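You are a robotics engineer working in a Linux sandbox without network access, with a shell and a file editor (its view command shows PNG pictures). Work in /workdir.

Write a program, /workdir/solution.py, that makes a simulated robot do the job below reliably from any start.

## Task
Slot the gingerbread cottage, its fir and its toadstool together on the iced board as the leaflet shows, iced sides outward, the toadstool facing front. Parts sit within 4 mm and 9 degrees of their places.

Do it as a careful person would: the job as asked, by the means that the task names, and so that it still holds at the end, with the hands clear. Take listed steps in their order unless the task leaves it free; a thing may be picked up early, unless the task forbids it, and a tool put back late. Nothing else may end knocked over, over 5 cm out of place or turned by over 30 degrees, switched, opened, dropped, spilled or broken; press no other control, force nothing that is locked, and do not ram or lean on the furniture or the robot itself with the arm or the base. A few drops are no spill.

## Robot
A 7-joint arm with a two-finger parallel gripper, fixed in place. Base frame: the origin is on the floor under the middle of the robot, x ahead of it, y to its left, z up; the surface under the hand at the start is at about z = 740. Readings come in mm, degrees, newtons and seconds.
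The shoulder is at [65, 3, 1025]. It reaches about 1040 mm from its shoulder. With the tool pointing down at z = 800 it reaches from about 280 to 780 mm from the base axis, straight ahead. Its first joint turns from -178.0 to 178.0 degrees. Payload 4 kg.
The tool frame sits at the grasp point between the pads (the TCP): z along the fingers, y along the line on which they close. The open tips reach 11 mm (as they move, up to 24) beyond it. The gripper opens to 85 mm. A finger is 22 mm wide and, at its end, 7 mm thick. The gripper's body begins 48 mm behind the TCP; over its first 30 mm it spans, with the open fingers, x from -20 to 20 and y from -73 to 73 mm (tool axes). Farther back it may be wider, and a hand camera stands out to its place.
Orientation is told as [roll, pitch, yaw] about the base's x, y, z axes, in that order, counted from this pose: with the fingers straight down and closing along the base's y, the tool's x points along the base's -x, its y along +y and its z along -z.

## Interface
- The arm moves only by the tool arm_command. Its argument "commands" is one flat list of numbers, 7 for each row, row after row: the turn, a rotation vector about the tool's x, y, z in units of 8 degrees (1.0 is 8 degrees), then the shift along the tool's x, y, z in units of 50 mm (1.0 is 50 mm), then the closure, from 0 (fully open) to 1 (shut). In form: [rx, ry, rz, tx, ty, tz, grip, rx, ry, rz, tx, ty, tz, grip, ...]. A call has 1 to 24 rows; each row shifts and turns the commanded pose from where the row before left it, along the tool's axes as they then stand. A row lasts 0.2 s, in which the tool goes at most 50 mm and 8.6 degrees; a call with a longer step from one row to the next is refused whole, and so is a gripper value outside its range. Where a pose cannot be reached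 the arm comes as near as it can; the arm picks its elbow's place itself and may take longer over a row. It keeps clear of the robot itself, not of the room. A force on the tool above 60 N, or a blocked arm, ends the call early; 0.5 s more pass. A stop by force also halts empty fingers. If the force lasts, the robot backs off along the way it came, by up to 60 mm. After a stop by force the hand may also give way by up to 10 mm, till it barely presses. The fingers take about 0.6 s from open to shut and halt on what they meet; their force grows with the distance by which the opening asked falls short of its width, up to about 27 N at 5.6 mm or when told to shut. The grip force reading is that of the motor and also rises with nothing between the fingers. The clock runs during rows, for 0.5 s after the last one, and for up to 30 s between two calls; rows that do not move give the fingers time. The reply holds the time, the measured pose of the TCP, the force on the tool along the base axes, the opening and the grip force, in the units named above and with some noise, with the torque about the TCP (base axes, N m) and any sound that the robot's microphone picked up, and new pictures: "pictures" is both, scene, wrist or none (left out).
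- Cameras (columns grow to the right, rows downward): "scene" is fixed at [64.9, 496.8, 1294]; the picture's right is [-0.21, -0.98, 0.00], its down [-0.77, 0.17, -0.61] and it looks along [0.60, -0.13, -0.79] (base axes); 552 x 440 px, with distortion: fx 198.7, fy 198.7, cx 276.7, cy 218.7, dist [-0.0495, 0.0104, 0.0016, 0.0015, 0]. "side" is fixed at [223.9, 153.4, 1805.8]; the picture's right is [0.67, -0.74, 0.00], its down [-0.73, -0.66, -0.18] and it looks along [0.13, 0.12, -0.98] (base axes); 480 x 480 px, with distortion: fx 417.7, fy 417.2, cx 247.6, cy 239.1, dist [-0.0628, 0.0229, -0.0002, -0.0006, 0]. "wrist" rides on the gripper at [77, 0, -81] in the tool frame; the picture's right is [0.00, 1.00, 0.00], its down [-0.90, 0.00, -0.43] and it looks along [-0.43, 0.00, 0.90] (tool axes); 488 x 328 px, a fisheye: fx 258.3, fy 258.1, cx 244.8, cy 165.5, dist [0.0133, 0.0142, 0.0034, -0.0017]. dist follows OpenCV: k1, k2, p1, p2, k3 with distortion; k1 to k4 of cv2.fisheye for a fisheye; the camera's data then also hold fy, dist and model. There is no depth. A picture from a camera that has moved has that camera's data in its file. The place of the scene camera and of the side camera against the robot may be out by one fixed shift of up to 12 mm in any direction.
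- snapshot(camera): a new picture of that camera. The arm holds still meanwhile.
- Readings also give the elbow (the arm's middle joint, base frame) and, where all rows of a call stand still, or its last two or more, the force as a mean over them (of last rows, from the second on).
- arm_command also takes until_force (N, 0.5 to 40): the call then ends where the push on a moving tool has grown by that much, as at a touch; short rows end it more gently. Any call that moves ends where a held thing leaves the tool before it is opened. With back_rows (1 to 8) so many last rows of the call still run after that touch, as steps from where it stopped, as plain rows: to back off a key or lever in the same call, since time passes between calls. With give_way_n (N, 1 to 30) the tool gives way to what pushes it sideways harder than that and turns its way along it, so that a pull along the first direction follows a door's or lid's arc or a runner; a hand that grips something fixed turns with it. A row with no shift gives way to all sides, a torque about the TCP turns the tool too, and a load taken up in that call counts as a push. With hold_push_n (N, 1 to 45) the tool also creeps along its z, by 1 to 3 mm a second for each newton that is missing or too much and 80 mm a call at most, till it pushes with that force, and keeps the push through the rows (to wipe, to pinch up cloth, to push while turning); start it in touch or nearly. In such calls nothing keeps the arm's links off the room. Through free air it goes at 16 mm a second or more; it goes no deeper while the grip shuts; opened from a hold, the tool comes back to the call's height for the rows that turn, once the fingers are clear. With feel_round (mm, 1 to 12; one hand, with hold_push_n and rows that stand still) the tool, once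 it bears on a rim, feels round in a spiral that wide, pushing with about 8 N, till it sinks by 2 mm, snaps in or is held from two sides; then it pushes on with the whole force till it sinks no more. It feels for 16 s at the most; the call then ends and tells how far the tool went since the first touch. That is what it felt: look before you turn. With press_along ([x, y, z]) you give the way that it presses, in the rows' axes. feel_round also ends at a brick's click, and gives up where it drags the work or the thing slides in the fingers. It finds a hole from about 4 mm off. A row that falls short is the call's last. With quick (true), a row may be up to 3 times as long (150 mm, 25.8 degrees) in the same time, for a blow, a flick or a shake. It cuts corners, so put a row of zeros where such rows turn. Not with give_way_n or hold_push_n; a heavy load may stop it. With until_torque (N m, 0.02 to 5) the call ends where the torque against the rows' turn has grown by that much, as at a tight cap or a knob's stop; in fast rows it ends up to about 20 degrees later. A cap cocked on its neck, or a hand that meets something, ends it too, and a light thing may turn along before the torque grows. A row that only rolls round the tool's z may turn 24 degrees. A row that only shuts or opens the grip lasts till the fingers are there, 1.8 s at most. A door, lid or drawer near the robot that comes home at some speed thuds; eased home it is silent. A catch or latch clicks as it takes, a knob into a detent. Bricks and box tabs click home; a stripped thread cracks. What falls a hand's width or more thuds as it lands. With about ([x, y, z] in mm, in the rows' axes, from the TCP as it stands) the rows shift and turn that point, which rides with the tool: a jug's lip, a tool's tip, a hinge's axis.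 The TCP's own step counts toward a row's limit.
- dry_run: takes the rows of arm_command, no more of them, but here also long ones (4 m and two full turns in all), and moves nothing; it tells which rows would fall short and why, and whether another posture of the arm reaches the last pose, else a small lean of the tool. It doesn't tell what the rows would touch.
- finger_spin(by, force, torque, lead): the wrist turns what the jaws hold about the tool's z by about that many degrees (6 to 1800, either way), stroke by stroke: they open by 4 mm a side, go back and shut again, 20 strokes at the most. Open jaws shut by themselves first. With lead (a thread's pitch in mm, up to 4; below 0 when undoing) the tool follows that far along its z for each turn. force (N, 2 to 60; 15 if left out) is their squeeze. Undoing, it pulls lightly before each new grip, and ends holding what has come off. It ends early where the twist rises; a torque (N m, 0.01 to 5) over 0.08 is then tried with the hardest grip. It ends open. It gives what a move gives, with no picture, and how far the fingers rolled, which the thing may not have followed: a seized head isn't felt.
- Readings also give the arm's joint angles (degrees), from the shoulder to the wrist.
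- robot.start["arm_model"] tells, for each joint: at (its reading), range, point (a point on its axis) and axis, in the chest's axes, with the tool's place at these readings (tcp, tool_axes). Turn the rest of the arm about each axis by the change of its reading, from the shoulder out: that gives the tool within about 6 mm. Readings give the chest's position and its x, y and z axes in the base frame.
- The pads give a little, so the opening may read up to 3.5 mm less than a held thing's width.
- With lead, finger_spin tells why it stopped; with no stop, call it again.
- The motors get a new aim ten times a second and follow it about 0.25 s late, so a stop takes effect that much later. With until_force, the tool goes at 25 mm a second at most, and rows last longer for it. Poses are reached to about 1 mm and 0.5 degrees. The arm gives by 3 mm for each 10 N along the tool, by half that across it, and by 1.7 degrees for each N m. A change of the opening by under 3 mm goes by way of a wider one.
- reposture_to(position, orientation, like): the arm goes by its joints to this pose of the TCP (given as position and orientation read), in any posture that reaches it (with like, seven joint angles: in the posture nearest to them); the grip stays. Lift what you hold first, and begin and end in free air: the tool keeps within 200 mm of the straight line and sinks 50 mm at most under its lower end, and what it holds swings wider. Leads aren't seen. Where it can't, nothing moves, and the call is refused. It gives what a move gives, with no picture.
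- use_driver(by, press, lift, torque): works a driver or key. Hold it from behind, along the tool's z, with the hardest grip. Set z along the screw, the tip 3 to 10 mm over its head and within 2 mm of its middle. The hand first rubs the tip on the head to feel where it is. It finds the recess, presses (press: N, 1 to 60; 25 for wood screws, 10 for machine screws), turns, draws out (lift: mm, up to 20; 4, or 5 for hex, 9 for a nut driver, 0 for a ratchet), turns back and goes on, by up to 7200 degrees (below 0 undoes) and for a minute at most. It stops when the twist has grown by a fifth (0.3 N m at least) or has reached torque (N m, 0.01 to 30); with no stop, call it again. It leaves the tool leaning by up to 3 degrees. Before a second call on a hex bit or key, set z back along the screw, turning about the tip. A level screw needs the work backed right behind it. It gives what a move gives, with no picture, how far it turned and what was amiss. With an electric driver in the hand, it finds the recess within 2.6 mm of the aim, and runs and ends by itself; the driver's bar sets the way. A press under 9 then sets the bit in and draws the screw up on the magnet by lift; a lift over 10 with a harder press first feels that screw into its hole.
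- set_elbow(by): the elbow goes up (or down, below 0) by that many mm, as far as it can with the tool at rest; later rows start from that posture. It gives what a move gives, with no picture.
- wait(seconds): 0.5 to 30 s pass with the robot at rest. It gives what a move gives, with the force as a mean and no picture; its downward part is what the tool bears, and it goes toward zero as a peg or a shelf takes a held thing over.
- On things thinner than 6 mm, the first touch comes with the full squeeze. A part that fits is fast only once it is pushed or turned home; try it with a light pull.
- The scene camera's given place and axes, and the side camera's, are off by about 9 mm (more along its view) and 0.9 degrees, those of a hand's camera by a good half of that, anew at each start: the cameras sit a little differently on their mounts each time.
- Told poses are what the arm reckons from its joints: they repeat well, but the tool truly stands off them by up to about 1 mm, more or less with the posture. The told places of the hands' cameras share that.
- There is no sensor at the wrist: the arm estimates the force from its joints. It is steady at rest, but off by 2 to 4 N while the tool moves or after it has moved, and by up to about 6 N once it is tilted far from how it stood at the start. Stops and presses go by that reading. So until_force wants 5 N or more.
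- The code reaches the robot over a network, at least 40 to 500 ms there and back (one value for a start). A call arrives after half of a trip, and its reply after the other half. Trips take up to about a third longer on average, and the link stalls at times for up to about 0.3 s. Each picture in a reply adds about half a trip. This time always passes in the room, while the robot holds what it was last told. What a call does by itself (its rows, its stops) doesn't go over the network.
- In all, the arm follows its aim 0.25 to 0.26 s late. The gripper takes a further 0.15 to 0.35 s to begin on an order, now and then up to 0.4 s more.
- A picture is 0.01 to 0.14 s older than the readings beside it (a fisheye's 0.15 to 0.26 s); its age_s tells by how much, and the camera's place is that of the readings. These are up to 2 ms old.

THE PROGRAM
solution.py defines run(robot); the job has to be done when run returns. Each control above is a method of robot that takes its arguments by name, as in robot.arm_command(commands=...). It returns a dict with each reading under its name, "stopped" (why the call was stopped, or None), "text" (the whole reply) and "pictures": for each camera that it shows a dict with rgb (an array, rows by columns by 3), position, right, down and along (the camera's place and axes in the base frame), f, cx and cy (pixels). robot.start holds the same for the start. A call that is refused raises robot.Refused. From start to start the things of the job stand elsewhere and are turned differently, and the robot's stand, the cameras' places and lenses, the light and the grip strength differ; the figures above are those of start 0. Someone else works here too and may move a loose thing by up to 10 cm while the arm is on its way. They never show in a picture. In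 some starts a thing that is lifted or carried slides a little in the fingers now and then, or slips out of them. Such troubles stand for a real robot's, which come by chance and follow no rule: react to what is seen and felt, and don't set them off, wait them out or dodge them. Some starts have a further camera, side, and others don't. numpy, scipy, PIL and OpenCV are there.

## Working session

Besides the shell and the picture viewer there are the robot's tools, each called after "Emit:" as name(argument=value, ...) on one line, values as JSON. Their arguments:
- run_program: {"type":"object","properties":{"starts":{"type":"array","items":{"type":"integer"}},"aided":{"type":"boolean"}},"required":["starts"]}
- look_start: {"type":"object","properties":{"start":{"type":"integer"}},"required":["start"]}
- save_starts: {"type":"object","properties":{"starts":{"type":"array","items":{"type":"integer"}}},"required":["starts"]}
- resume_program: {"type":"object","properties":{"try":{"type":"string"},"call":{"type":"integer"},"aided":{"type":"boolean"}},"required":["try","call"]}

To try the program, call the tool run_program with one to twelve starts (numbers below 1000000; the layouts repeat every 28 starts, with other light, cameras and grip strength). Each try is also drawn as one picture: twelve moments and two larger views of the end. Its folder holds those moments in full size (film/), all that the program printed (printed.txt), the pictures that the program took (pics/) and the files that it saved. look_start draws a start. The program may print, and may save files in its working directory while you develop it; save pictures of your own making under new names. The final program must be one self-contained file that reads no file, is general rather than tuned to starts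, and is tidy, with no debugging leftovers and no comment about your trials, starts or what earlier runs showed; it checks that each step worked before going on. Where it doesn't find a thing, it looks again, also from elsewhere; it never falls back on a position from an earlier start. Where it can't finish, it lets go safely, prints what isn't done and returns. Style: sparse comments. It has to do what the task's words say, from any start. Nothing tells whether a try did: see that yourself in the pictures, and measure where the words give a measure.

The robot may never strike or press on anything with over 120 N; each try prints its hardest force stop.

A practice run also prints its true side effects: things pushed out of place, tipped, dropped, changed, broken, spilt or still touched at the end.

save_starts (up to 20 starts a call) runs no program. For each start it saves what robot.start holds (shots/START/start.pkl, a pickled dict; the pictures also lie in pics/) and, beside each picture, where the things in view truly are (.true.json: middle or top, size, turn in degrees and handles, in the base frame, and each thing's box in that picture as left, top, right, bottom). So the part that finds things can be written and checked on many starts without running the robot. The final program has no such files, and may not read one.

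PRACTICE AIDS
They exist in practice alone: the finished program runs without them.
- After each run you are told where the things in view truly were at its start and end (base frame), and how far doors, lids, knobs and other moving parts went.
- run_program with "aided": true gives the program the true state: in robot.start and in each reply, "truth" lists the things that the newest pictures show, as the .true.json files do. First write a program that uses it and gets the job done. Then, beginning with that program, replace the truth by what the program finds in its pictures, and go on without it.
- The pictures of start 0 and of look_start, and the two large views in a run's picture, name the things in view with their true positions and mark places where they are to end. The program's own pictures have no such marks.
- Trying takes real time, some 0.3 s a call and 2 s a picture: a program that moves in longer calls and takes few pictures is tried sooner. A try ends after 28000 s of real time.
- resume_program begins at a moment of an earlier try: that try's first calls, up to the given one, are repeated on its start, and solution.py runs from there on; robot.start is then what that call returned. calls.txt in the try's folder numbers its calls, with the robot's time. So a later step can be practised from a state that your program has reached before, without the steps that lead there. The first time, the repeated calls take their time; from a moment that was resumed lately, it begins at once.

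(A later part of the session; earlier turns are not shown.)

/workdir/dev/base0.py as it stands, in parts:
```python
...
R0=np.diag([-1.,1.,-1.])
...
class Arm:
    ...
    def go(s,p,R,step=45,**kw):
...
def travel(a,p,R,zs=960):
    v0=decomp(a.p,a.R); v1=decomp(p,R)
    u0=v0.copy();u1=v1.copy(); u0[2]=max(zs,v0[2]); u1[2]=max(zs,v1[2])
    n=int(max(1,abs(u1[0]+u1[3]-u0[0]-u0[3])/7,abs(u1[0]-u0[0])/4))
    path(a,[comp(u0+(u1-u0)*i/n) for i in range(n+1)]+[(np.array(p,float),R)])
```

```bash
cd /workdir; sed -n '1,28p' runs/005_start6/printed.txt | cut -c1-200; cat > dev/showlog.py <<'E'
import sys,pickle,argparse
from PIL import Image,ImageDraw
ap=argparse.ArgumentParser(); ap.add_argument('log'); ap.add_argument('idx',nargs='*',type=int); ap.add_argument('-c',type=int,default=3); ap.add_argument('-s',type=float,default=1); ap.add_argument('-r',type=int,default=180); ap.add_argument('-o',default='/tmp/m.png'); ap.add_argument('--crop',default='')
a=ap.parse_args()
L=pickle.load(open(a.log,'rb'))
if not a.idx: print([(i,l[0]) for i,l in enumerate(L)]); sys.exit()
ims=[]
for i in a.idx:
    im=Image.fromarray(L[i][2]['rgb'])
    if a.r: im=im.rotate(a.r,expand=True)
    if a.crop: im=im.crop([int(x) for x in a.crop.split(',')])
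    im=im.resize((int(im.width*a.s),int(im.height*a.s)),Image.BICUBIC)
    ImageDraw.Draw(im).text((3,3),f'{i} {L[i][0]}',fill='yellow'); ims.append(im)
w=max(i.width for i in ims);h=max(i.height for i in ims)
c=min(a.c,len(ims))
M=Image.new('RGB',(w*c,h*((len(ims)+c-1)//c)))
for i,im in enumerate(ims): M.paste(im,(i%c*w,i//c*h))
M.save(a.o)
E
python3 dev/showlog.py runs/005_start6/log.pkl; python3 dev/showlog.py runs/005_start6/log.pkl 0 1 3 4 8 10 12 14 15
```

```text
go [ 480.   20. 1080.] err [ 0.1 -0.1  0.6] [-0.  -0.2 -0. ] F [2.5, 0.5, 0.7] J [-35.7, 24.0, -58.5, 81.5, 20.4, 85.4, 158.0] t 1.1
time: 10.1
position: [450.3, 140.1, 1079.9]
orientation: [0.0, 0.0, -163.0]
ft_force: [1.0, 0.4, 0.6]
moment: [0.01, 0.15, -0.24]
gripper_width: 85.2
grip_force: 0.0
joint angles: [18.1, 14.3, -2.0, 83.7, 0.5, 82.1, -3.1]
elbow: [159.9, 26.8, 1432.9]
chest position: [-0.0, 0.2, 1024.7]
chest axes: [[1.0, 0.0, 0.0], [0.0, 1.0, 0.0], [0.0, 0.0, 1.0]]
path 6 [555.8 140.  945.5] err [-0.5 -0.2 -0.4] [ 0.   0.1 -0.1] F [1.7, 1.2, -0.1] J [18.1, 32.5, 4.2, 81.0, -2.5, 66.7, -13.6] t 12.6
path 7 [468.7 140.  879.7] err [-0.5  0.6  0.2] [-0.09  0.2   0.16] F [1.2, -0.6, 1.2] J [40.3, 19.2, 16.9, 128.2, 26.9, 11.5, -50.6] t 16.5
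path 14 [513.6 110.8 900.4] err [ 0.7  0.4 -0.6] [ 0.19  0.07 -0.1 ] F [1.2, 1.1, 1.2] J [26.8, 30.6, 20.1, 95.5, -12.4, 56.2, -72.4] t 21.9
path 14 [507.8 153.2 873.9] err [-0.   0.4 -0. ] [-0.06  0.12 -0.23] F [1.4, 0.3, 1.3] J [44.2, 42.5, 31.9, 84.9, -9.3, 67.7, -123.6] t 27.2
path 29 [513.6 169.2 900.4] err [-0.3  1.  -0.1] [ 0.06 -0.13  0.3 ] F [2.3, 0.2, 0.6] J [11.4, 32.7, -14.0, 91.3, 9.0, 57.0, 42.1] t 36.3
path 11 [470.  197.2 888.1] err [ 0.5  0.9 -0.6] [-0.1   0.17 -0.05] F [0.7, 1.3, 0.6] J [21.5, 32.6, -20.6, 98.1, 30.2, 57.5, 62.7] t 41.0
path 22 [536.9 140.  849.8] err [-0.2 -0.8 -0.1] [-0.1   0.3  -0.17] F [0.6, 1.4, 1.0] J [14.9, 46.5, 1.6, 75.3, -4.7, 72.7, -11.8] t 48.1
path 9 [468.7  47.4 799.7] err [-0.5  0.1 -0.2] [-0.1  -0.19  0.06] F [0.6, -0.2, 0.7] J [23.9, 31.3, 16.3, 137.9, 6.6, -13.2, -22.4] t 52.5
path 6 [468.7 132.4 799.7] err [ 0.1  0.  -0.4] [-0.19 -0.19  0.01] F [0.3, -0.3, 0.3] J [45.3, 33.6, 24.3, 132.8, -0.8, -6.4, -30.5] t 56.3
path 7 [423.7 227.4 799.7] err [0.5 0.4 0.1] [-0.01 -0.1  -0.3 ] F [0.8, -0.4, 0.5] J [70.4, 36.6, 34.0, 129.1, -7.4, 1.9, -42.0] t 60.2
path 6 [508.7 227.4 799.7] err [ 0.8  0.3 -0.4] [-0.17  0.11  0.11] F [1.1, -0.4, 0.5] J [56.5, 39.5, 28.2, 116.9, -7.9, 7.4, -33.3] t 63.9
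path 16 [459.4 245.7 799.4] err [ 0.3  0.2 -0.1] [ 0.11  0.09 -0.21] F [1.3, 1.0, 0.5] J [62.1, 48.3, 46.0, 98.0, -35.6, 53.3, -96.8] t 69.8
path 6 [544.4 245.7 799.4] err [0.7 0.3 0.2] [ 0.11  0.19 -0.12] F [2.1, 0.4, 1.0] J [53.1, 55.0, 45.7, 81.3, -35.8, 62.0, -96.5] t 73.5
path 7 [454.4 150.7 799.4] err [-0.1 -0.8  0.3] [-0.19  0.21 -0.12] F [2.1, 0.0, 0.0] J [54.4, 43.8, 46.2, 108.4, -35.2, 46.3, -84.4] t 77.3
path 7 [504.4  65.7 799.4] err [ 0.3  0.4 -0.9] [-0.11 -0.09  0.01] F [1.2, 0.2, -0.3] J [40.3, 45.0, 44.3, 104.5, -34.2, 46.3, -74.1] t 81.5
path 45 [341.7 486.8 854.7] err [-1.5  0.2 -0.5] [-0.08  0.11  0.15] F [1.2, -1.1, -1.0] J [73.8, 42.5, -2.6, 89.7, 41.2, 50.7, 72.0] t 93.8
[(0, 'top'), (1, 'board'), (2, 'board'), (3, 'board'), (4, 'board'), (5, 'board'), (6, 'board'), (7, 'board'), (8, 'slot'), (9, 'slot'), (10, 'slot'), (11, 'slot'), (12, 'slot'), (13, 'slot'), (14, 'slot'), (15, 'slot'), (16, 'wall'), (17, 'wall'), (18, 'wall'), (19, 'gable'), (20, 'gable'), (21, 'gable'), (22, 'gable'), (23, 'gable'), (24, 'toad'), (25, 'fir'), (26, 'fir'), (27, 'fir'), (28, 'fir'), (29, 'fir'), (30, 'fir'), (31, 'roof'), (32, 'roof'), (33, 'roof'), (34, 'wafer'), (35, 'grip'), (36, 'grip'), (37, 'grip'), (38, 'grip'), (39, 'grip'), (40, 'grip'), (41, 'grip')]
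```

View /tmp/m.png

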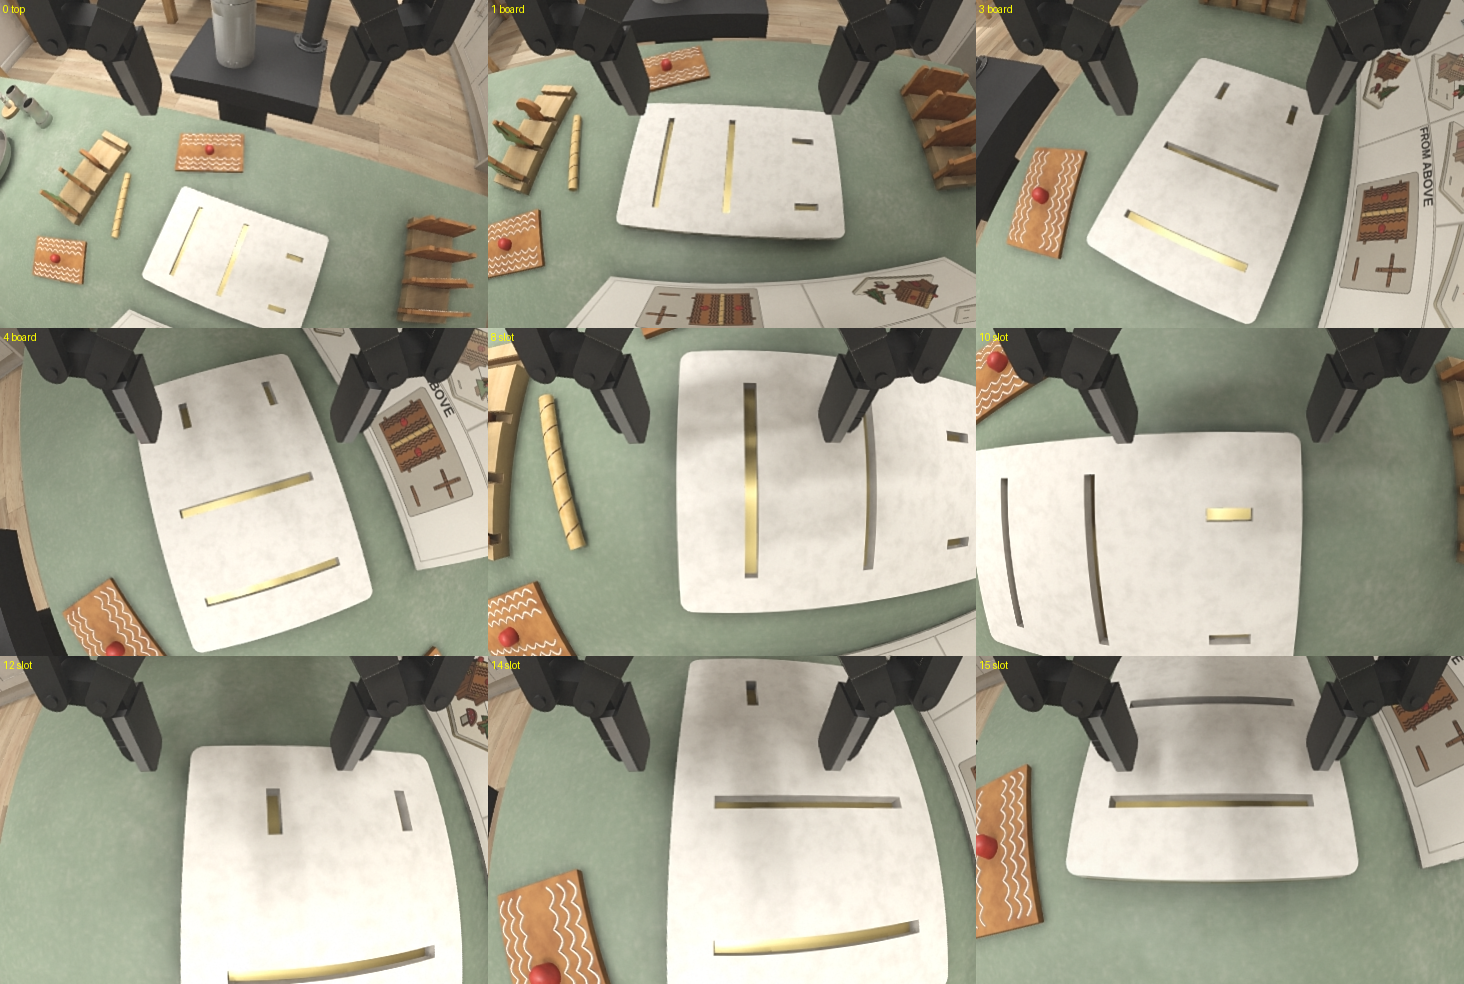

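```bash
cd /workdir; python3 dev/showlog.py runs/005_start6/log.pkl 16 17 18 19 22 23 24 25 26 29 30 33 --crop 84,40,404,280 -s 1.8
```

```text
(no output)
```

View /tmp/m.png

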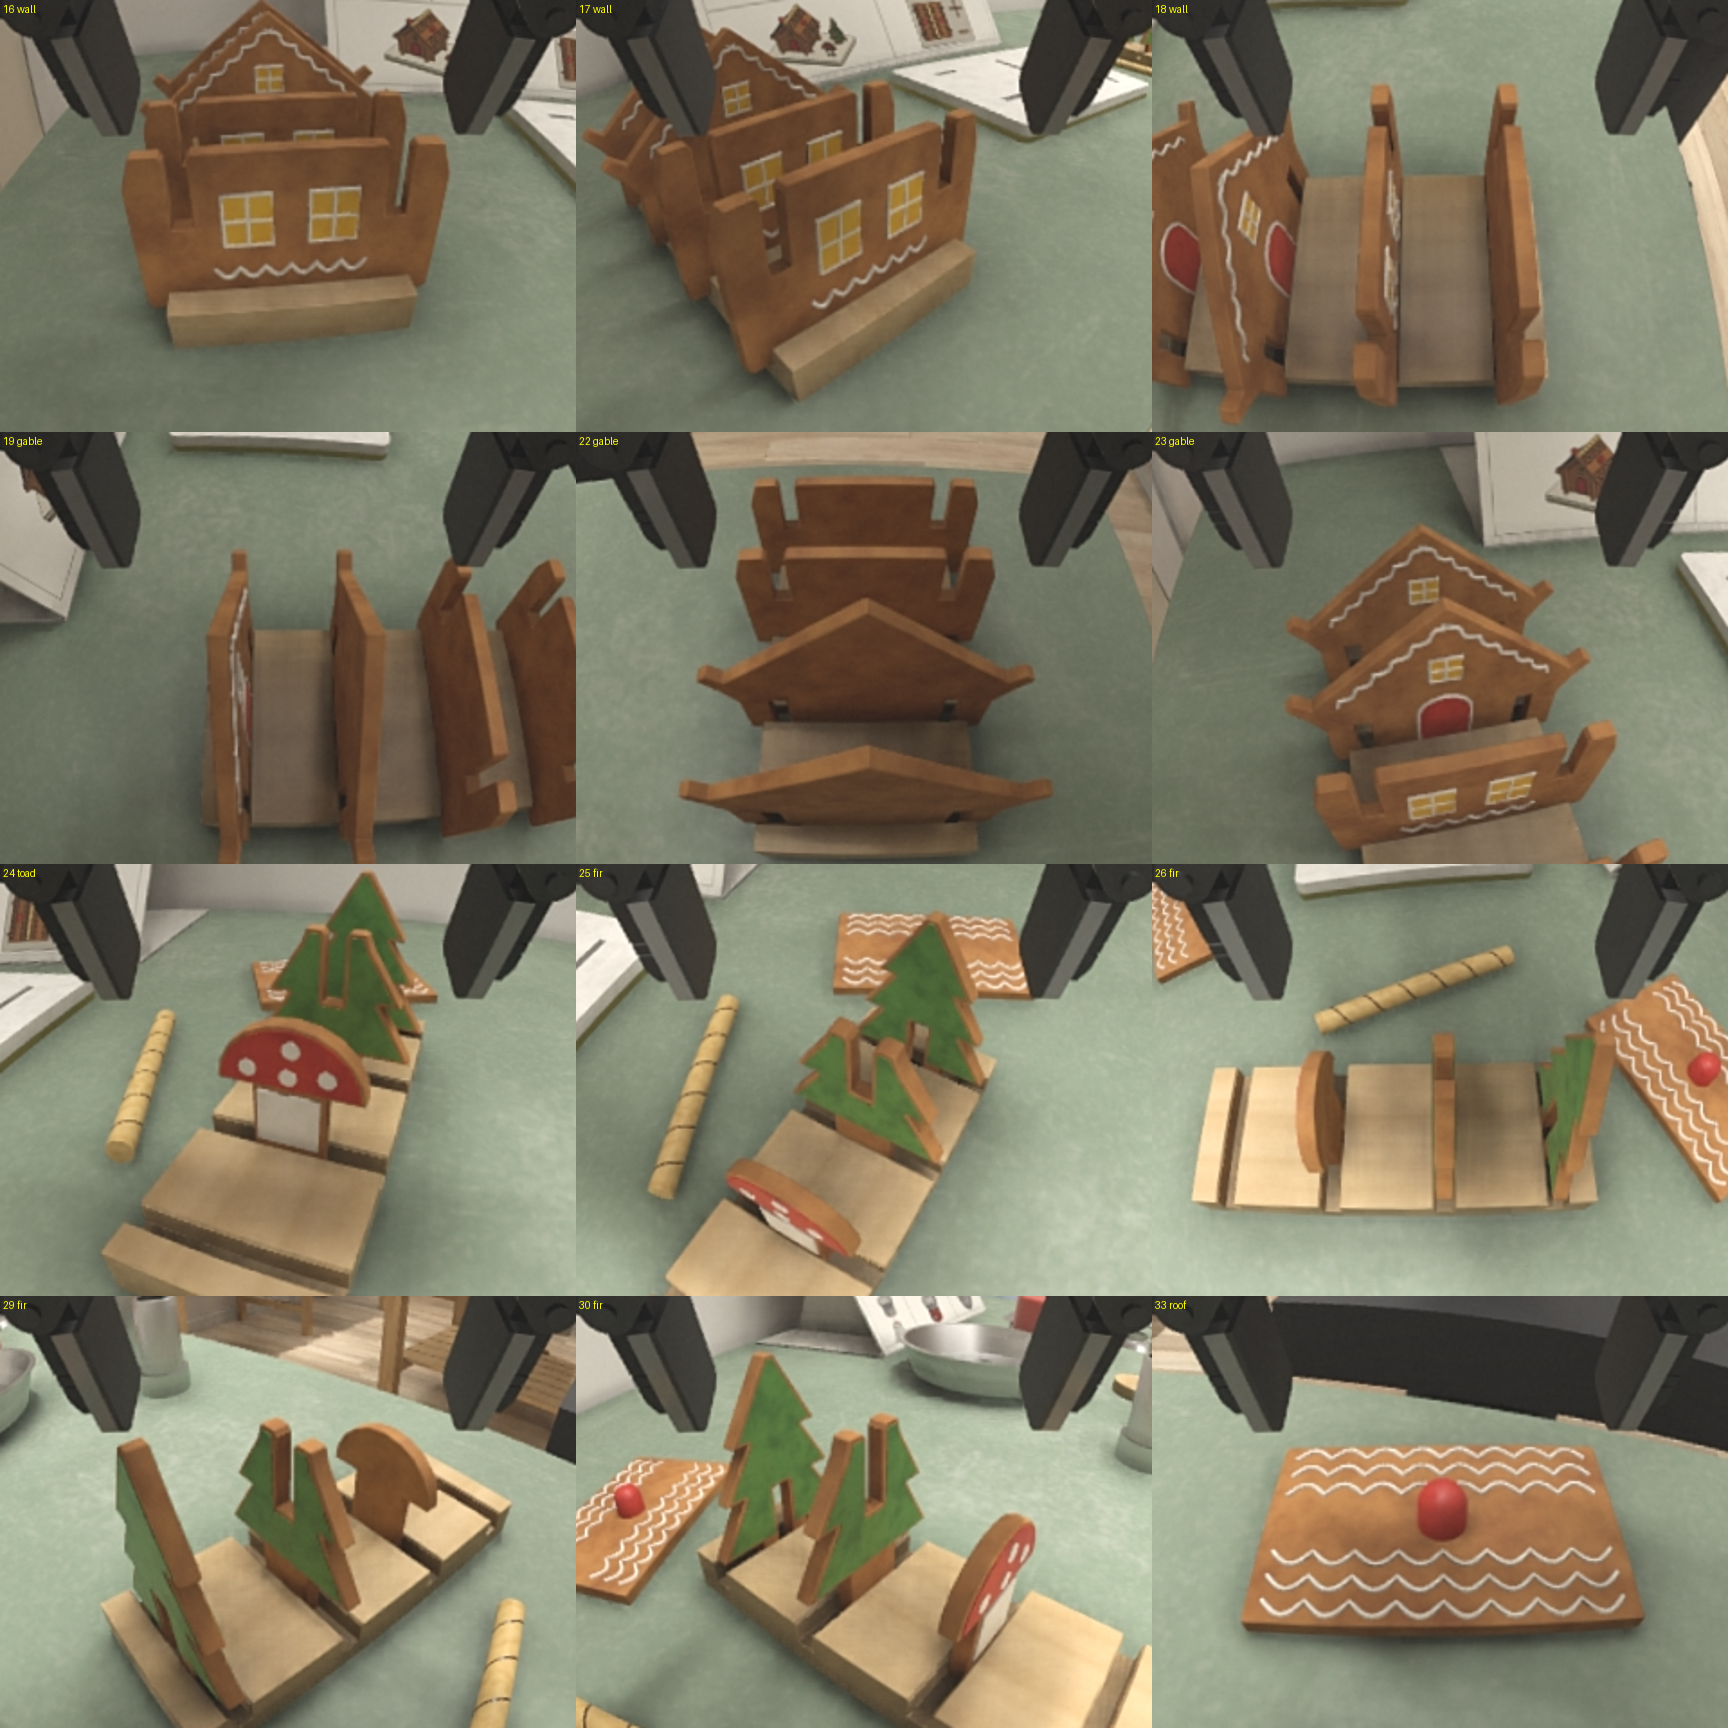

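```bash
cd /workdir; cat > dev/vis0.py <<'E'
import numpy as np, cv2, pickle
from scipy.spatial.transform import Rotation as Rot
from scipy.optimize import least_squares
from scipy import ndimage as ndi
def Rz(a): return Rot.from_euler('z',a,degrees=True).as_matrix()
class View:
    def __init__(s,p):
        s.rgb=p['rgb']; s.img=p['rgb'].astype(np.float32); s.p=np.array(p['position'],float)
        U,_,Vt=np.linalg.svd(np.c_[p['right'],p['down'],p['along']]); s.R=U@Vt
        s.f=np.array([p['f'],p['fy']]); s.c=np.array([p['cx'],p['cy']]); s.k=np.array(p['dist'])
        dark=(s.img.max(2)<110)&(np.ptp(s.img,axis=2)<14); dark[:205]=0
        s.mask=cv2.dilate(cv2.morphologyEx(dark.astype(np.uint8),cv2.MORPH_OPEN,np.ones((5,5))),np.ones((13,13)))
    def pose(s,cal): return s.p+s.R@cal[:3], s.R@Rot.from_rotvec(np.radians(cal[3:6])).as_matrix()
    def proj(s,P,cal):
        p,R=s.pose(cal); q=(P-p)@R
        r=np.hypot(q[...,0],q[...,1])+1e-9; t=np.arctan2(r,q[...,2]); t2=t*t
        d=t*(1+t2*(s.k[0]+t2*(s.k[1]+t2*(s.k[2]+t2*s.k[3]))))
        if len(cal)>6: d=d*(1+cal[6]/100)
        return q[...,:2]*(d/r)[...,None]*s.f+s.c+(cal[7:9] if len(cal)>8 else 0)
    def rect(s,cal,O,U,V,ur,vr,sc):
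        u,v=np.meshgrid(np.arange(ur[0],ur[1],1/sc),np.arange(vr[1],vr[0],-1/sc))
        uv=s.proj(O+u[...,None]*U+v[...,None]*V,cal).astype(np.float32)
        return cv2.remap(s.rgb,uv[...,0],uv[...,1],cv2.INTER_CUBIC)
def grid(im,ur,vr,sc,st=10):
    im=im.copy(); o=im.copy()
    for u in range(int(np.ceil(ur[0]/st))*st,ur[1],st):
        x=int(round((u-ur[0])*sc)); cv2.line(o,(x,0),(x,im.shape[0]),(0,0,255),1); 
    for v in range(int(np.ceil(vr[0]/st))*st,vr[1],st):
        y=int(round((vr[1]-v)*sc)); cv2.line(o,(0,y),(im.shape[1],y),(0,0,255),1)
    im=cv2.addWeighted(im,.7,o,.3,0)
    for u in range(int(np.ceil(ur[0]/st))*st,ur[1],st): cv2.putText(im,str(u),(int((u-ur[0])*sc)-8,10),0,.35,(255,255,0))
    for v in range(int(np.ceil(vr[0]/st))*st,vr[1],st): cv2.putText(im,str(v),(0,int((vr[1]-v)*sc)+3),0,.35,(255,255,0))
    return im
E
cat > dev/cal0.py <<'E'
from vis0 import *
np.set_printoptions(suppress=True,precision=2,linewidth=150)
L=pickle.load(open('../runs/005_start6/log.pkl','rb'))
V=[View(l[2]) for l in L[:16]]
def rects(g): return g.reshape(-1,4)
g0=np.array([[0,0,260,170],[-95,0,8,121],[-5,0,8,121],[85,35,28,8],[85,-50,28,8]],float).ravel()
S=[]
for i,(cx,cy,w,h) in enumerate(rects(g0)):
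    m=14 if i==0 else 2
    for ax,(a,b) in enumerate(((w,h),(h,w))):
        for sg in (-1,1):
            for t in np.linspace(-(b/2-m),b/2-m,max(3,int(b/4)))/b:
                n=np.zeros(3);n[ax]=sg; f=np.zeros(2); f[ax]=sg/2; f[1-ax]=t
                S.append((i,f,n))
I=np.array([s[0] for s in S]);F=np.array([s[1] for s in S]);N=np.array([s[2] for s in S])
def pts(g,b):
    r=rects(g)[I]; q=np.c_[r[:,:2]+F*r[:,2:],np.zeros(len(I))]
    return q@Rz(b[3]).T+b[:3], N@Rz(b[3]).T
def measure(v,P,Nn,cal,rng):
    uv=v.proj(P,cal); T=np.cross([0,0,1],Nn); t=v.proj(P+T*.5,cal)-uv; t/=np.linalg.norm(t,axis=1)[:,None]
    n=np.c_[t[:,1],-t[:,0]]; n*=np.sign(((v.proj(P+Nn*.5,cal)-uv)*n).sum(1))[:,None]
    s=np.arange(-rng-1,rng+1.01,.25); X=(uv[:,None]+s[None,:,None]*n[:,None]).astype(np.float32)
    pr=cv2.remap(v.img[...,2],X[...,0],X[...,1],cv2.INTER_CUBIC)
    bad=cv2.remap(v.mask,X[...,0],X[...,1],cv2.INTER_NEAREST,borderValue=1).any(1)
    gr=-ndi.gaussian_filter1d(pr,2,axis=1,order=1)*4
    pk=(gr>=np.roll(gr,1,1))&(gr>np.roll(gr,-1,1))&(gr>.5*gr.max(1)[:,None]); pk[:,:3]=0;pk[:,-3:]=0
    k=np.clip(pk.argmax(1),1,len(s)-2); r=np.arange(len(k)); a,b,c=gr[r,k-1],gr[r,k],gr[r,k+1]
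    off=s[k]+.25*.5*(a-c)/(a-2*b+c-1e-9)
    ok=pk.any(1)&~bad&(b>8)
    return np.where(ok)[0],(uv+off[:,None]*n)[ok],n[ok]
x=np.r_[np.zeros(9),503,140,756,86,g0,0]
def solve(x,free,rng,per=False):
    cal,b,g=x[:9],x[9:13],x[13:33]; P,Nn=pts(g,b); M=[measure(v,P,Nn,cal,rng) for v in V]
    def res(y,split=False):
        z=x.copy(); z[free]=y[:len(free)]; P,_=pts(z[13:33],z[9:13]); o=y[len(free):].reshape(-1,3) if per else np.zeros((len(V),3))
        r=[((v.proj(P[i]+d,z[:9])-m)*n).sum(1)+z[33] for v,(i,m,n),d in zip(V,M,o)]
        return r if split else np.concatenate(r+[o.ravel()*1.])
    s=least_squares(res,np.r_[x[free],np.zeros(3*len(V)*per)],loss='soft_l1',f_scale=max(.2,rng/10)); x=x.copy(); x[free]=s.x[:len(free)]
    print(rng,'cal',x[:9],'b',x[9:13],'bias',x[33].round(2),'med',np.array([np.median(abs(r)) for r in res(s.x,True)]))
    if per: print(s.x[len(free):].reshape(-1,3).T)
    return x
fr=[0,1,2,3,4,5,9,10,12]
x=solve(x,fr+[17,21,25,26,29,30],14); x=solve(x,fr+[17,21,25,26,29,30],8)
for r in (5,3,2): x=solve(x,fr+[11]+list(range(17,34)),r)
print(rects(x[13:33]))
x=solve(x,fr+[11]+list(range(17,34)),2,True); print(rects(x[13:33])); np.save('cal6.npy',x[:6])
x=solve(x,fr+[6,7,8,11]+list(range(17,34)),2,True); print(rects(x[13:33])); np.save('cal6f.npy',x[:9])
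E
cd dev; time python3 cal0.py
```

```text
14 cal [ 1.52 -1.17 -2.68 -0.4   0.15  0.38  0.    0.    0.  ] b [502.16 141.19 756.    86.08] bias 0.0 med [0.23 0.23 0.23 0.22 0.38 0.24 0.29 0.3  0.36 0.28 0.41 0.32 0.55 0.49 0.48 0.33]
8 cal [ 1.85 -1.14 -2.74 -0.38  0.08  0.35  0.    0.    0.  ] b [502.15 141.17 756.    86.09] bias 0.0 med [0.16 0.17 0.16 0.12 0.27 0.14 0.19 0.17 0.26 0.21 0.15 0.15 0.27 0.32 0.2  0.16]
5 cal [ 2.03 -1.23 -2.99 -0.39  0.05  0.34  0.    0.    0.  ] b [502.15 141.16 756.05  86.1 ] bias 0.13 med [0.16 0.18 0.15 0.1  0.28 0.11 0.15 0.15 0.25 0.18 0.13 0.17 0.24 0.24 0.15 0.13]
3 cal [ 2.03 -1.22 -2.99 -0.39  0.04  0.34  0.    0.    0.  ] b [502.15 141.16 756.05  86.09] bias 0.13 med [0.14 0.19 0.15 0.1  0.29 0.1  0.15 0.15 0.25 0.18 0.14 0.17 0.24 0.24 0.14 0.13]
2 cal [ 2.04 -1.26 -3.02 -0.41  0.04  0.34  0.    0.    0.  ] b [502.14 141.15 756.06  86.08] bias 0.14 med [0.14 0.18 0.15 0.11 0.32 0.11 0.16 0.15 0.25 0.18 0.14 0.17 0.25 0.21 0.15 0.13]
[[  0.     0.   260.   170.  ]
 [-87.24   1.13  -3.82 111.45]
 [-13.17  -0.9    7.93 129.28]
 [ 92.41  40.42  38.87   2.61]
 [ 83.23 -58.11   3.23   7.9 ]]
2 cal [ 2.15 -1.04 -2.97 -0.35  0.01  0.35  0.    0.    0.  ] b [502.15 141.22 755.99  86.07] bias 0.15 med [0.11 0.16 0.13 0.1  0.12 0.12 0.12 0.12 0.11 0.1  0.1  0.12 0.15 0.1  0.11 0.13]
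[[ 0.25  0.04 -0.04  0.07  0.07 -0.03 -0.16 -0.37  0.14 -0.09  0.03 -0.2  -0.01  0.12 -0.02  0.05]
 [ 0.17  0.09  0.04 -0.03  0.22  0.   -0.07 -0.06 -0.15 -0.25 -0.14 -0.09  0.16  0.07  0.01  0.01]
 [-0.26 -0.25  0.21  0.04  0.21 -0.07 -0.22 -0.14  0.41  0.04  0.16  0.17 -0.23 -0.01 -0.04  0.04]]
[[  0.     0.   260.   170.  ]
 [-87.23   1.82  -3.86 109.52]
 [-13.19  -1.16   7.91 112.94]
 [ 92.65  40.35  39.33   2.41]
 [ 83.2  -58.1    2.62   7.9 ]]
2 cal [ 2.02 -1.09 -2.84 -0.3  -0.11  0.34 -0.04 -0.71 -0.26] b [502.16 141.21 755.97  86.08] bias 0.14 med [0.12 0.16 0.12 0.09 0.12 0.11 0.11 0.13 0.1  0.11 0.1  0.12 0.15 0.11 0.13 0.13]
[[ 0.29  0.03 -0.04  0.03  0.03 -0.03 -0.16 -0.39  0.11 -0.08  0.05 -0.18  0.04  0.15 -0.01  0.04]
 [ 0.07  0.05  0.04 -0.04  0.23  0.02 -0.06 -0.04 -0.1  -0.21 -0.1  -0.07  0.16  0.05  0.01  0.02]
 [-0.15 -0.2   0.22  0.07  0.22 -0.06 -0.2  -0.14  0.43  0.02  0.16  0.14 -0.25 -0.03 -0.04  0.  ]]
[[  0.     0.   260.   170.  ]
 [-87.22   2.23  -3.86 108.32]
 [-13.2    5.56   7.91 114.1 ]
 [ 92.87  40.38  40.02   2.46]
 [ 82.41 -58.09   3.     7.91]]
real	0m11.276s
user	0m20.800s
sys	0m0.372s
```

```bash
cd /workdir/dev; cat > r1.py <<'E'
from vis0 import *
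from PIL import Image
L=pickle.load(open('../runs/005_start6/log.pkl','rb')); cal=np.load('cal6.npy')
R=Rz(86.07)
im=View(L[2][2]).rect(cal,np.array([502.15,141.2,756]),R[:,0],R[:,1],(-140,140),(-95,95),4)
Image.fromarray(grid(im,(-140,140),(-95,95),4)).save('/tmp/m.png')
E
python3 r1.py
```

```text
(no output)
```

View /tmp/m.png

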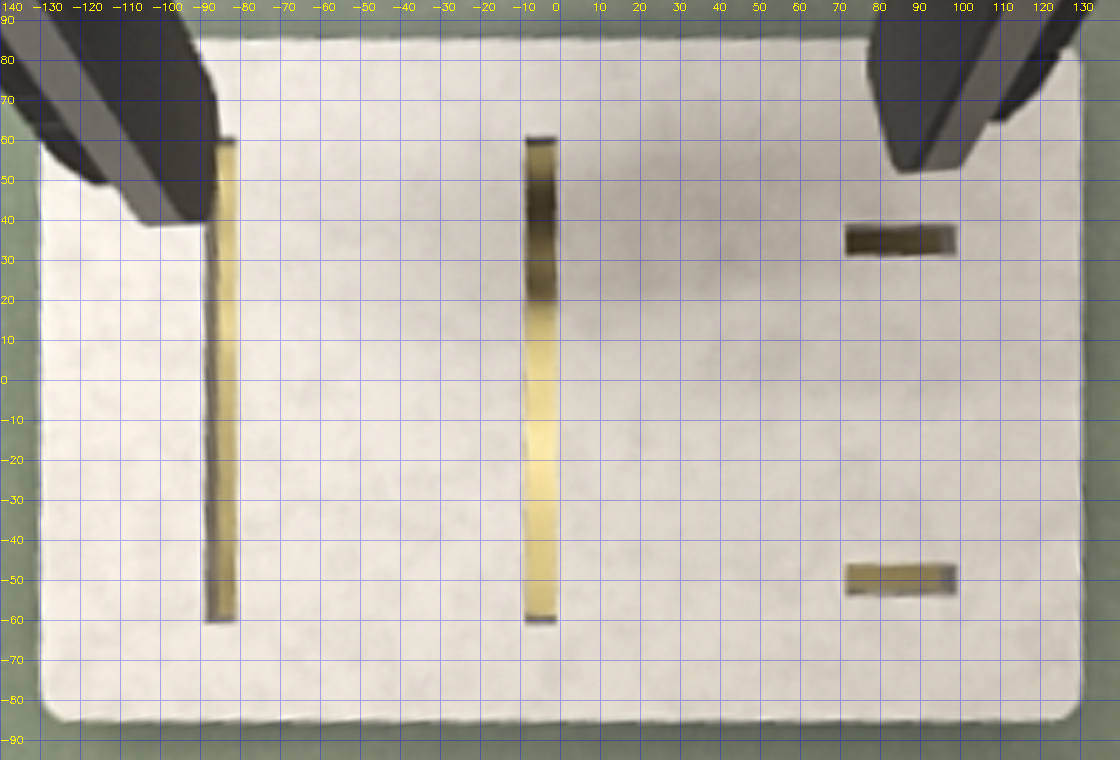

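```bash
cd /workdir/dev; sed -i 's/\[-95,0,8,121\]/[-85,0,8,121]/' cal0.py; python3 cal0.py | tail -24; cat > r2.py <<'E'
from vis0 import *
from PIL import Image
L=pickle.load(open('../runs/005_start6/log.pkl','rb')); cal=np.load('cal6.npy')
def face(i,c,yaw,side,ur,vr=(-5,105),sc=5):
    R=Rz(yaw); O=np.array([c[0]-.8,c[1]+1.2,750])+side*3.5*R[:,1]
    return grid(View(L[i][2]).rect(cal,O,R[:,0],R[:,2],ur,vr,sc),ur,vr,sc)
a=np.hstack([face(16,(374,484),-89,-1,(-80,80)),face(23,(474,486),-89,-1,(-80,80))])
b=np.hstack([face(24,(423,-169),-101,-1,(-40,40)),face(25,(473,-178),-101,-1,(-40,40)),face(25,(522,-187),-101,-1,(-40,40)),face(30,(522,-187),-101,-1,(-40,40))])
Image.fromarray(np.vstack([a,b])).save('/tmp/m.png')
E
python3 r2.py
```

```text
2 cal [ 2.04 -1.26 -3.02 -0.41  0.04  0.34  0.    0.    0.  ] b [502.14 141.15 756.06  86.09] bias 0.14 med [0.14 0.18 0.14 0.11 0.32 0.11 0.16 0.14 0.26 0.18 0.14 0.17 0.24 0.21 0.14 0.13]
[[  0.     0.   260.   170.  ]
 [-87.24   1.3   -3.8  111.42]
 [-13.17  -0.97   7.93 129.76]
 [ 91.52  43.03  37.59   7.82]
 [ 82.99 -58.11   2.22   7.91]]
2 cal [ 2.15 -1.05 -2.97 -0.35  0.01  0.35  0.    0.    0.  ] b [502.15 141.22 755.98  86.07] bias 0.15 med [0.11 0.16 0.13 0.09 0.12 0.12 0.11 0.13 0.1  0.1  0.1  0.13 0.15 0.1  0.11 0.13]
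[[ 0.25  0.04 -0.03  0.06  0.07 -0.03 -0.16 -0.37  0.14 -0.09  0.02 -0.19 -0.    0.12 -0.02  0.05]
 [ 0.17  0.08  0.04 -0.03  0.22  0.   -0.07 -0.05 -0.14 -0.25 -0.14 -0.1   0.16  0.07  0.02  0.02]
 [-0.29 -0.26  0.21  0.03  0.21 -0.06 -0.22 -0.14  0.42  0.05  0.17  0.17 -0.23 -0.02 -0.04  0.05]]
[[  0.     0.   260.   170.  ]
 [-87.23   2.02  -3.88 109.87]
 [-13.21  -1.56   7.92 114.42]
 [ 91.5   43.07  38.13   7.81]
 [ 82.9  -58.11   1.94   7.91]]
2 cal [ 2.01 -1.1  -2.86 -0.3  -0.12  0.33 -0.03 -0.75 -0.27] b [502.16 141.21 755.96  86.09] bias 0.14 med [0.11 0.16 0.13 0.09 0.13 0.12 0.11 0.13 0.1  0.11 0.1  0.11 0.15 0.11 0.13 0.13]
[[ 0.27  0.02 -0.04  0.03  0.03 -0.02 -0.16 -0.39  0.1  -0.08  0.04 -0.17  0.05  0.17 -0.01  0.03]
 [ 0.08  0.04  0.03 -0.04  0.22  0.02 -0.06 -0.03 -0.09 -0.21 -0.09 -0.07  0.16  0.04  0.02  0.01]
 [-0.18 -0.22  0.21  0.06  0.21 -0.07 -0.21 -0.14  0.44  0.03  0.17  0.17 -0.24 -0.02 -0.03  0.01]]
[[  0.     0.   260.   170.  ]
 [-87.23   2.31  -3.87 108.87]
 [-13.2    5.34   7.91 116.29]
 [ 91.71  43.07  29.29   7.81]
 [ 82.2  -58.09   1.97   7.9 ]]
```

View /tmp/m.png

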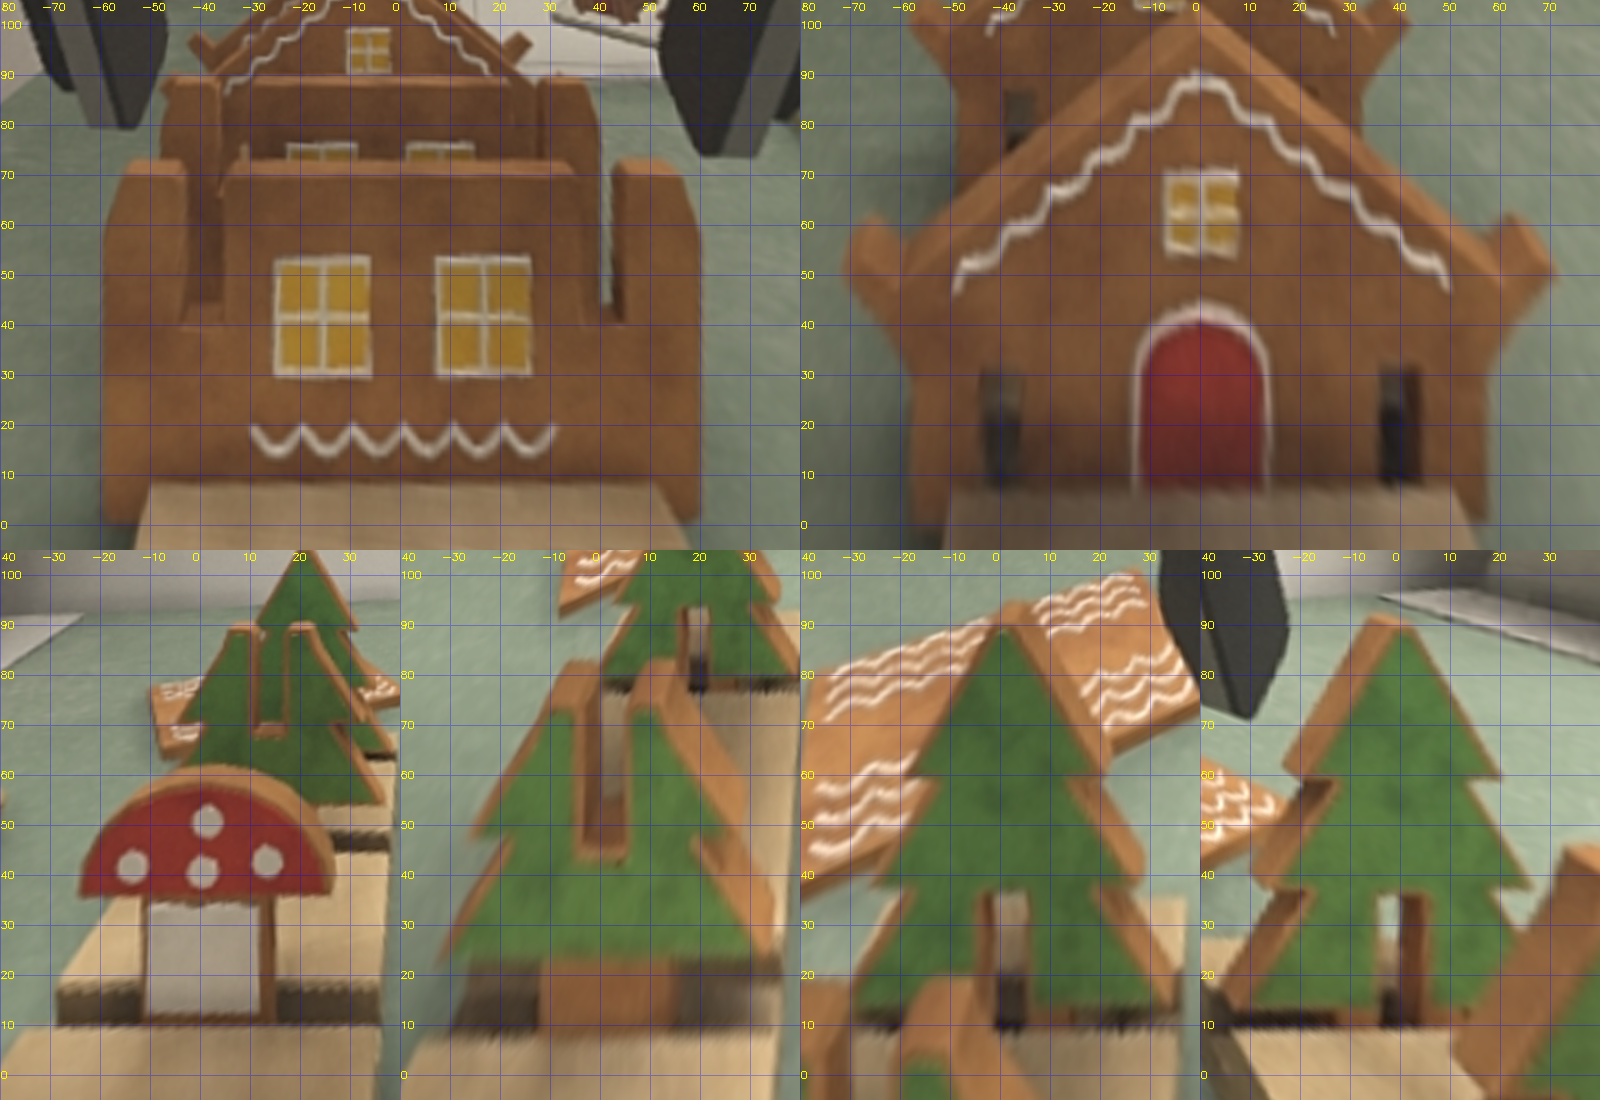

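```bash
cd /workdir/dev; sed -i 's/n\[ax\]=sg;/n[ax]=sg*(1 if i==0 else -1);/' cal0.py; python3 cal0.py | tail -18 | grep -v '^ *\[ *-\?0\.[0-9]* .*\..*\..*\..*\..*\.'; cd ..; cat dev/base0.py > solution.py; cat >> solution.py <<'E'
import sys
def run(robot):
    sys.stdout=open('out.txt','w')
    np.set_printoptions(suppress=True,precision=2)
    a=Arm(robot); log=[]
    def snap(tag):
        r=robot.snapshot(camera='wrist'); log.append((tag,{k:v for k,v in a.last.items() if k!='pictures'},r['pictures']['wrist']))
    def step(d,rv=(0,0,0),pad=0,**kw):
        p0,R=a.p,a.R; t=a.last['time']
        a.last=robot.arm_command(commands=[*(R.T@np.array(rv)/8),*(R.T@np.array(d)/50),a.grip]+[0,0,0,0,0,0,a.grip]*pad,**kw)
        print('step',np.array(d),np.array(rv),'->',a.p-p0,np.degrees(Rot.from_matrix(a.R@R.T).as_rotvec()),'F',a.last['ft_force'],a.last['stopped'],round(a.last['time']-t,1))
    def servo(p,R,n=4):
        for i in range(n):
            step(p-a.p,np.degrees(Rot.from_matrix(R@a.R.T).as_rotvec()))
    def grip(w):
        a.grip=1-w/85; a.last=robot.arm_command(commands=[0,0,0,0,0,0,a.grip]*2); print('grip',w,a.last['gripper_width'],a.last['grip_force'],a.last['ft_force'],a.p)
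    a.go([480,20,1080],a.R)
    a.last=robot.reposture_to(position=[450,140,1080],orientation=[0,0,-163],like=[17,20,0,90,0,70,0])
    R=Rz(-89)@R0; c=np.array([373.3,485.0,0])
    a.grip=1-20/85
    travel(a,c+[0,0,860],R); snap('pre')
    step([0,0,0]);step([0,0,0])
    for d in ([.3,0,0],)*4+([-.3,0,0],)*4+([0,.5,0],)*2+([0,-.5,0],)*2+([0,0,-1],)*3+([0,0,1],)*3: step(d)
    for r in (.3,.3,-.3,-.3): step([0,0,0],[0,0,r])
    print('servo'); servo(c+[0,0,822],R); snap('at')
    grip(5); snap('g'); grip(0); snap('g')
    step([0,0,20]); snap('up'); step([0,0,45]); step([0,0,45]); snap('up')
    B=Rz(86.07); t=np.array([502.15,141.2,756])+B@[-5,0,0]
    R=Rz(86.07+90)@R0
    travel(a,t+[0,0,72+8],R); servo(t+[0,0,72+3],R,3); snap('hover')
    step([0,0,-8],until_force=6); snap('in'); print(a.last['text'])
    step([0,0,-8],until_force=6); snap('in'); print(a.last['text'])
    grip(20); snap('rel'); step([0,0,45]); snap('rel')
    print(robot.dry_run(commands=[0,0,0,10,0,0,0]))
    print(robot.dry_run(commands=[0,0,0,1,0,0,0]))
    pickle.dump(log,open('log.pkl','wb')); sys.stdout.flush()
E
```

```text
2 cal [ 2.13 -1.07 -2.97 -0.36  0.02  0.34  0.    0.    0.  ] b [502.14 141.21 756.04  86.09] bias 0.13 med [0.11 0.14 0.13 0.1  0.1  0.11 0.1  0.13 0.12 0.1  0.1  0.12 0.15 0.11 0.11 0.15]
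[[ 0.26  0.04 -0.05  0.07  0.07 -0.02 -0.15 -0.31  0.11 -0.1   0.07 -0.17  0.01  0.14 -0.03 -0.  ]
[[  0.     0.   260.   170.  ]
 [-85.     0.04   8.21 121.87]
 [ -5.08   0.03   8.25 121.96]
 [ 84.95  35.03  27.98   8.2 ]
 [ 85.   -50.03  28.03   8.2 ]]
2 cal [ 2.05 -1.1  -2.81 -0.32 -0.08  0.33 -0.07 -0.53 -0.18] b [502.16 141.2  756.03  86.1 ] bias 0.14 med [0.11 0.14 0.12 0.1  0.1  0.11 0.1  0.13 0.11 0.1  0.11 0.11 0.15 0.1  0.1  0.15]
[[ 0.32  0.04 -0.05  0.04  0.05 -0.02 -0.16 -0.34  0.1  -0.1   0.08 -0.18  0.04  0.15 -0.02 -0.  ]
[[  0.     0.   260.   170.  ]
 [-85.01   0.03   8.22 121.88]
 [ -5.08   0.03   8.26 121.98]
 [ 84.95  35.04  28.     8.22]
 [ 85.   -50.03  28.04   8.22]]
```

Emit:
run_program(starts=[6], aided=true)

```text
start 6: the program ran to its end; ended at 67 s after 57 calls; force stops 0; side effects: gb wall broken; picture: runs/006_start6/film.png
truly, at the start (base frame, mm): iced cottage board middle [503.0, 140.0, 748.0], turned 86.0 degrees; gingerbread wall middle [374.0, 484.0, 785.0], turned -89.0 degrees; gingerbread gable middle [474.0, 486.0, 799.0], turned -89.0 degrees; gingerbread roof panel middle [329.0, 36.0, 751.0], turned 15.0 degrees; gingerbread wall middle [424.0, 485.0, 785.0], turned -89.0 degrees; gingerbread gable middle [524.0, 487.0, 799.0], turned -89.0 degrees; gingerbread roof panel middle [622.0, -171.0, 751.0], turned 18.0 degrees; wafer roll middle [477.0, -85.0, 746.0], turned -167.0 degrees; toadstool biscuit middle [423.0, -169.0, 779.0], turned -101.0 degrees; short fir biscuit middle [473.0, -178.0, 787.0], turned -101.0 degrees; pointed fir biscuit middle [522.0, -187.0, 795.0], turned -101.0 degrees; short biscuit rack middle [448.0, -173.0, 750.0], turned -101.0 degrees; cottage leaflet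 middle [736.0, 210.0, 873.0], turned -90.0 degrees
truly, at the end (base frame, mm): iced cottage board middle [503.0, 140.0, 748.0], turned 86.0 degrees; gingerbread wall middle [-10800.0, -304.0, -59965.0], turned -89.0 degrees; gingerbread gable middle [474.0, 486.0, 799.0], turned -89.0 degrees; gingerbread roof panel middle [329.0, 36.0, 751.0], turned 15.0 degrees; gingerbread wall middle [424.0, 485.0, 785.0], turned -89.0 degrees; gingerbread gable middle [524.0, 487.0, 799.0], turned -89.0 degrees; gingerbread roof panel middle [622.0, -171.0, 751.0], turned 18.0 degrees; wafer roll middle [477.0, -85.0, 746.0], turned -167.0 degrees; toadstool biscuit middle [423.0, -169.0, 779.0], turned -101.0 degrees; short fir biscuit middle [473.0, -178.0, 787.0], turned -101.0 degrees; pointed fir biscuit middle [522.0, -187.0, 795.0], turned -101.0 degrees; cottage leaflet middle [736.0, 210.0, 873.0], turned -90.0 degrees; short biscuit rack middle [448.0, -173.0, 750.0], turned -101.0 degrees; long biscuit rack middle [449.0, 485.0, 750.0], turned -89.0 degrees
```

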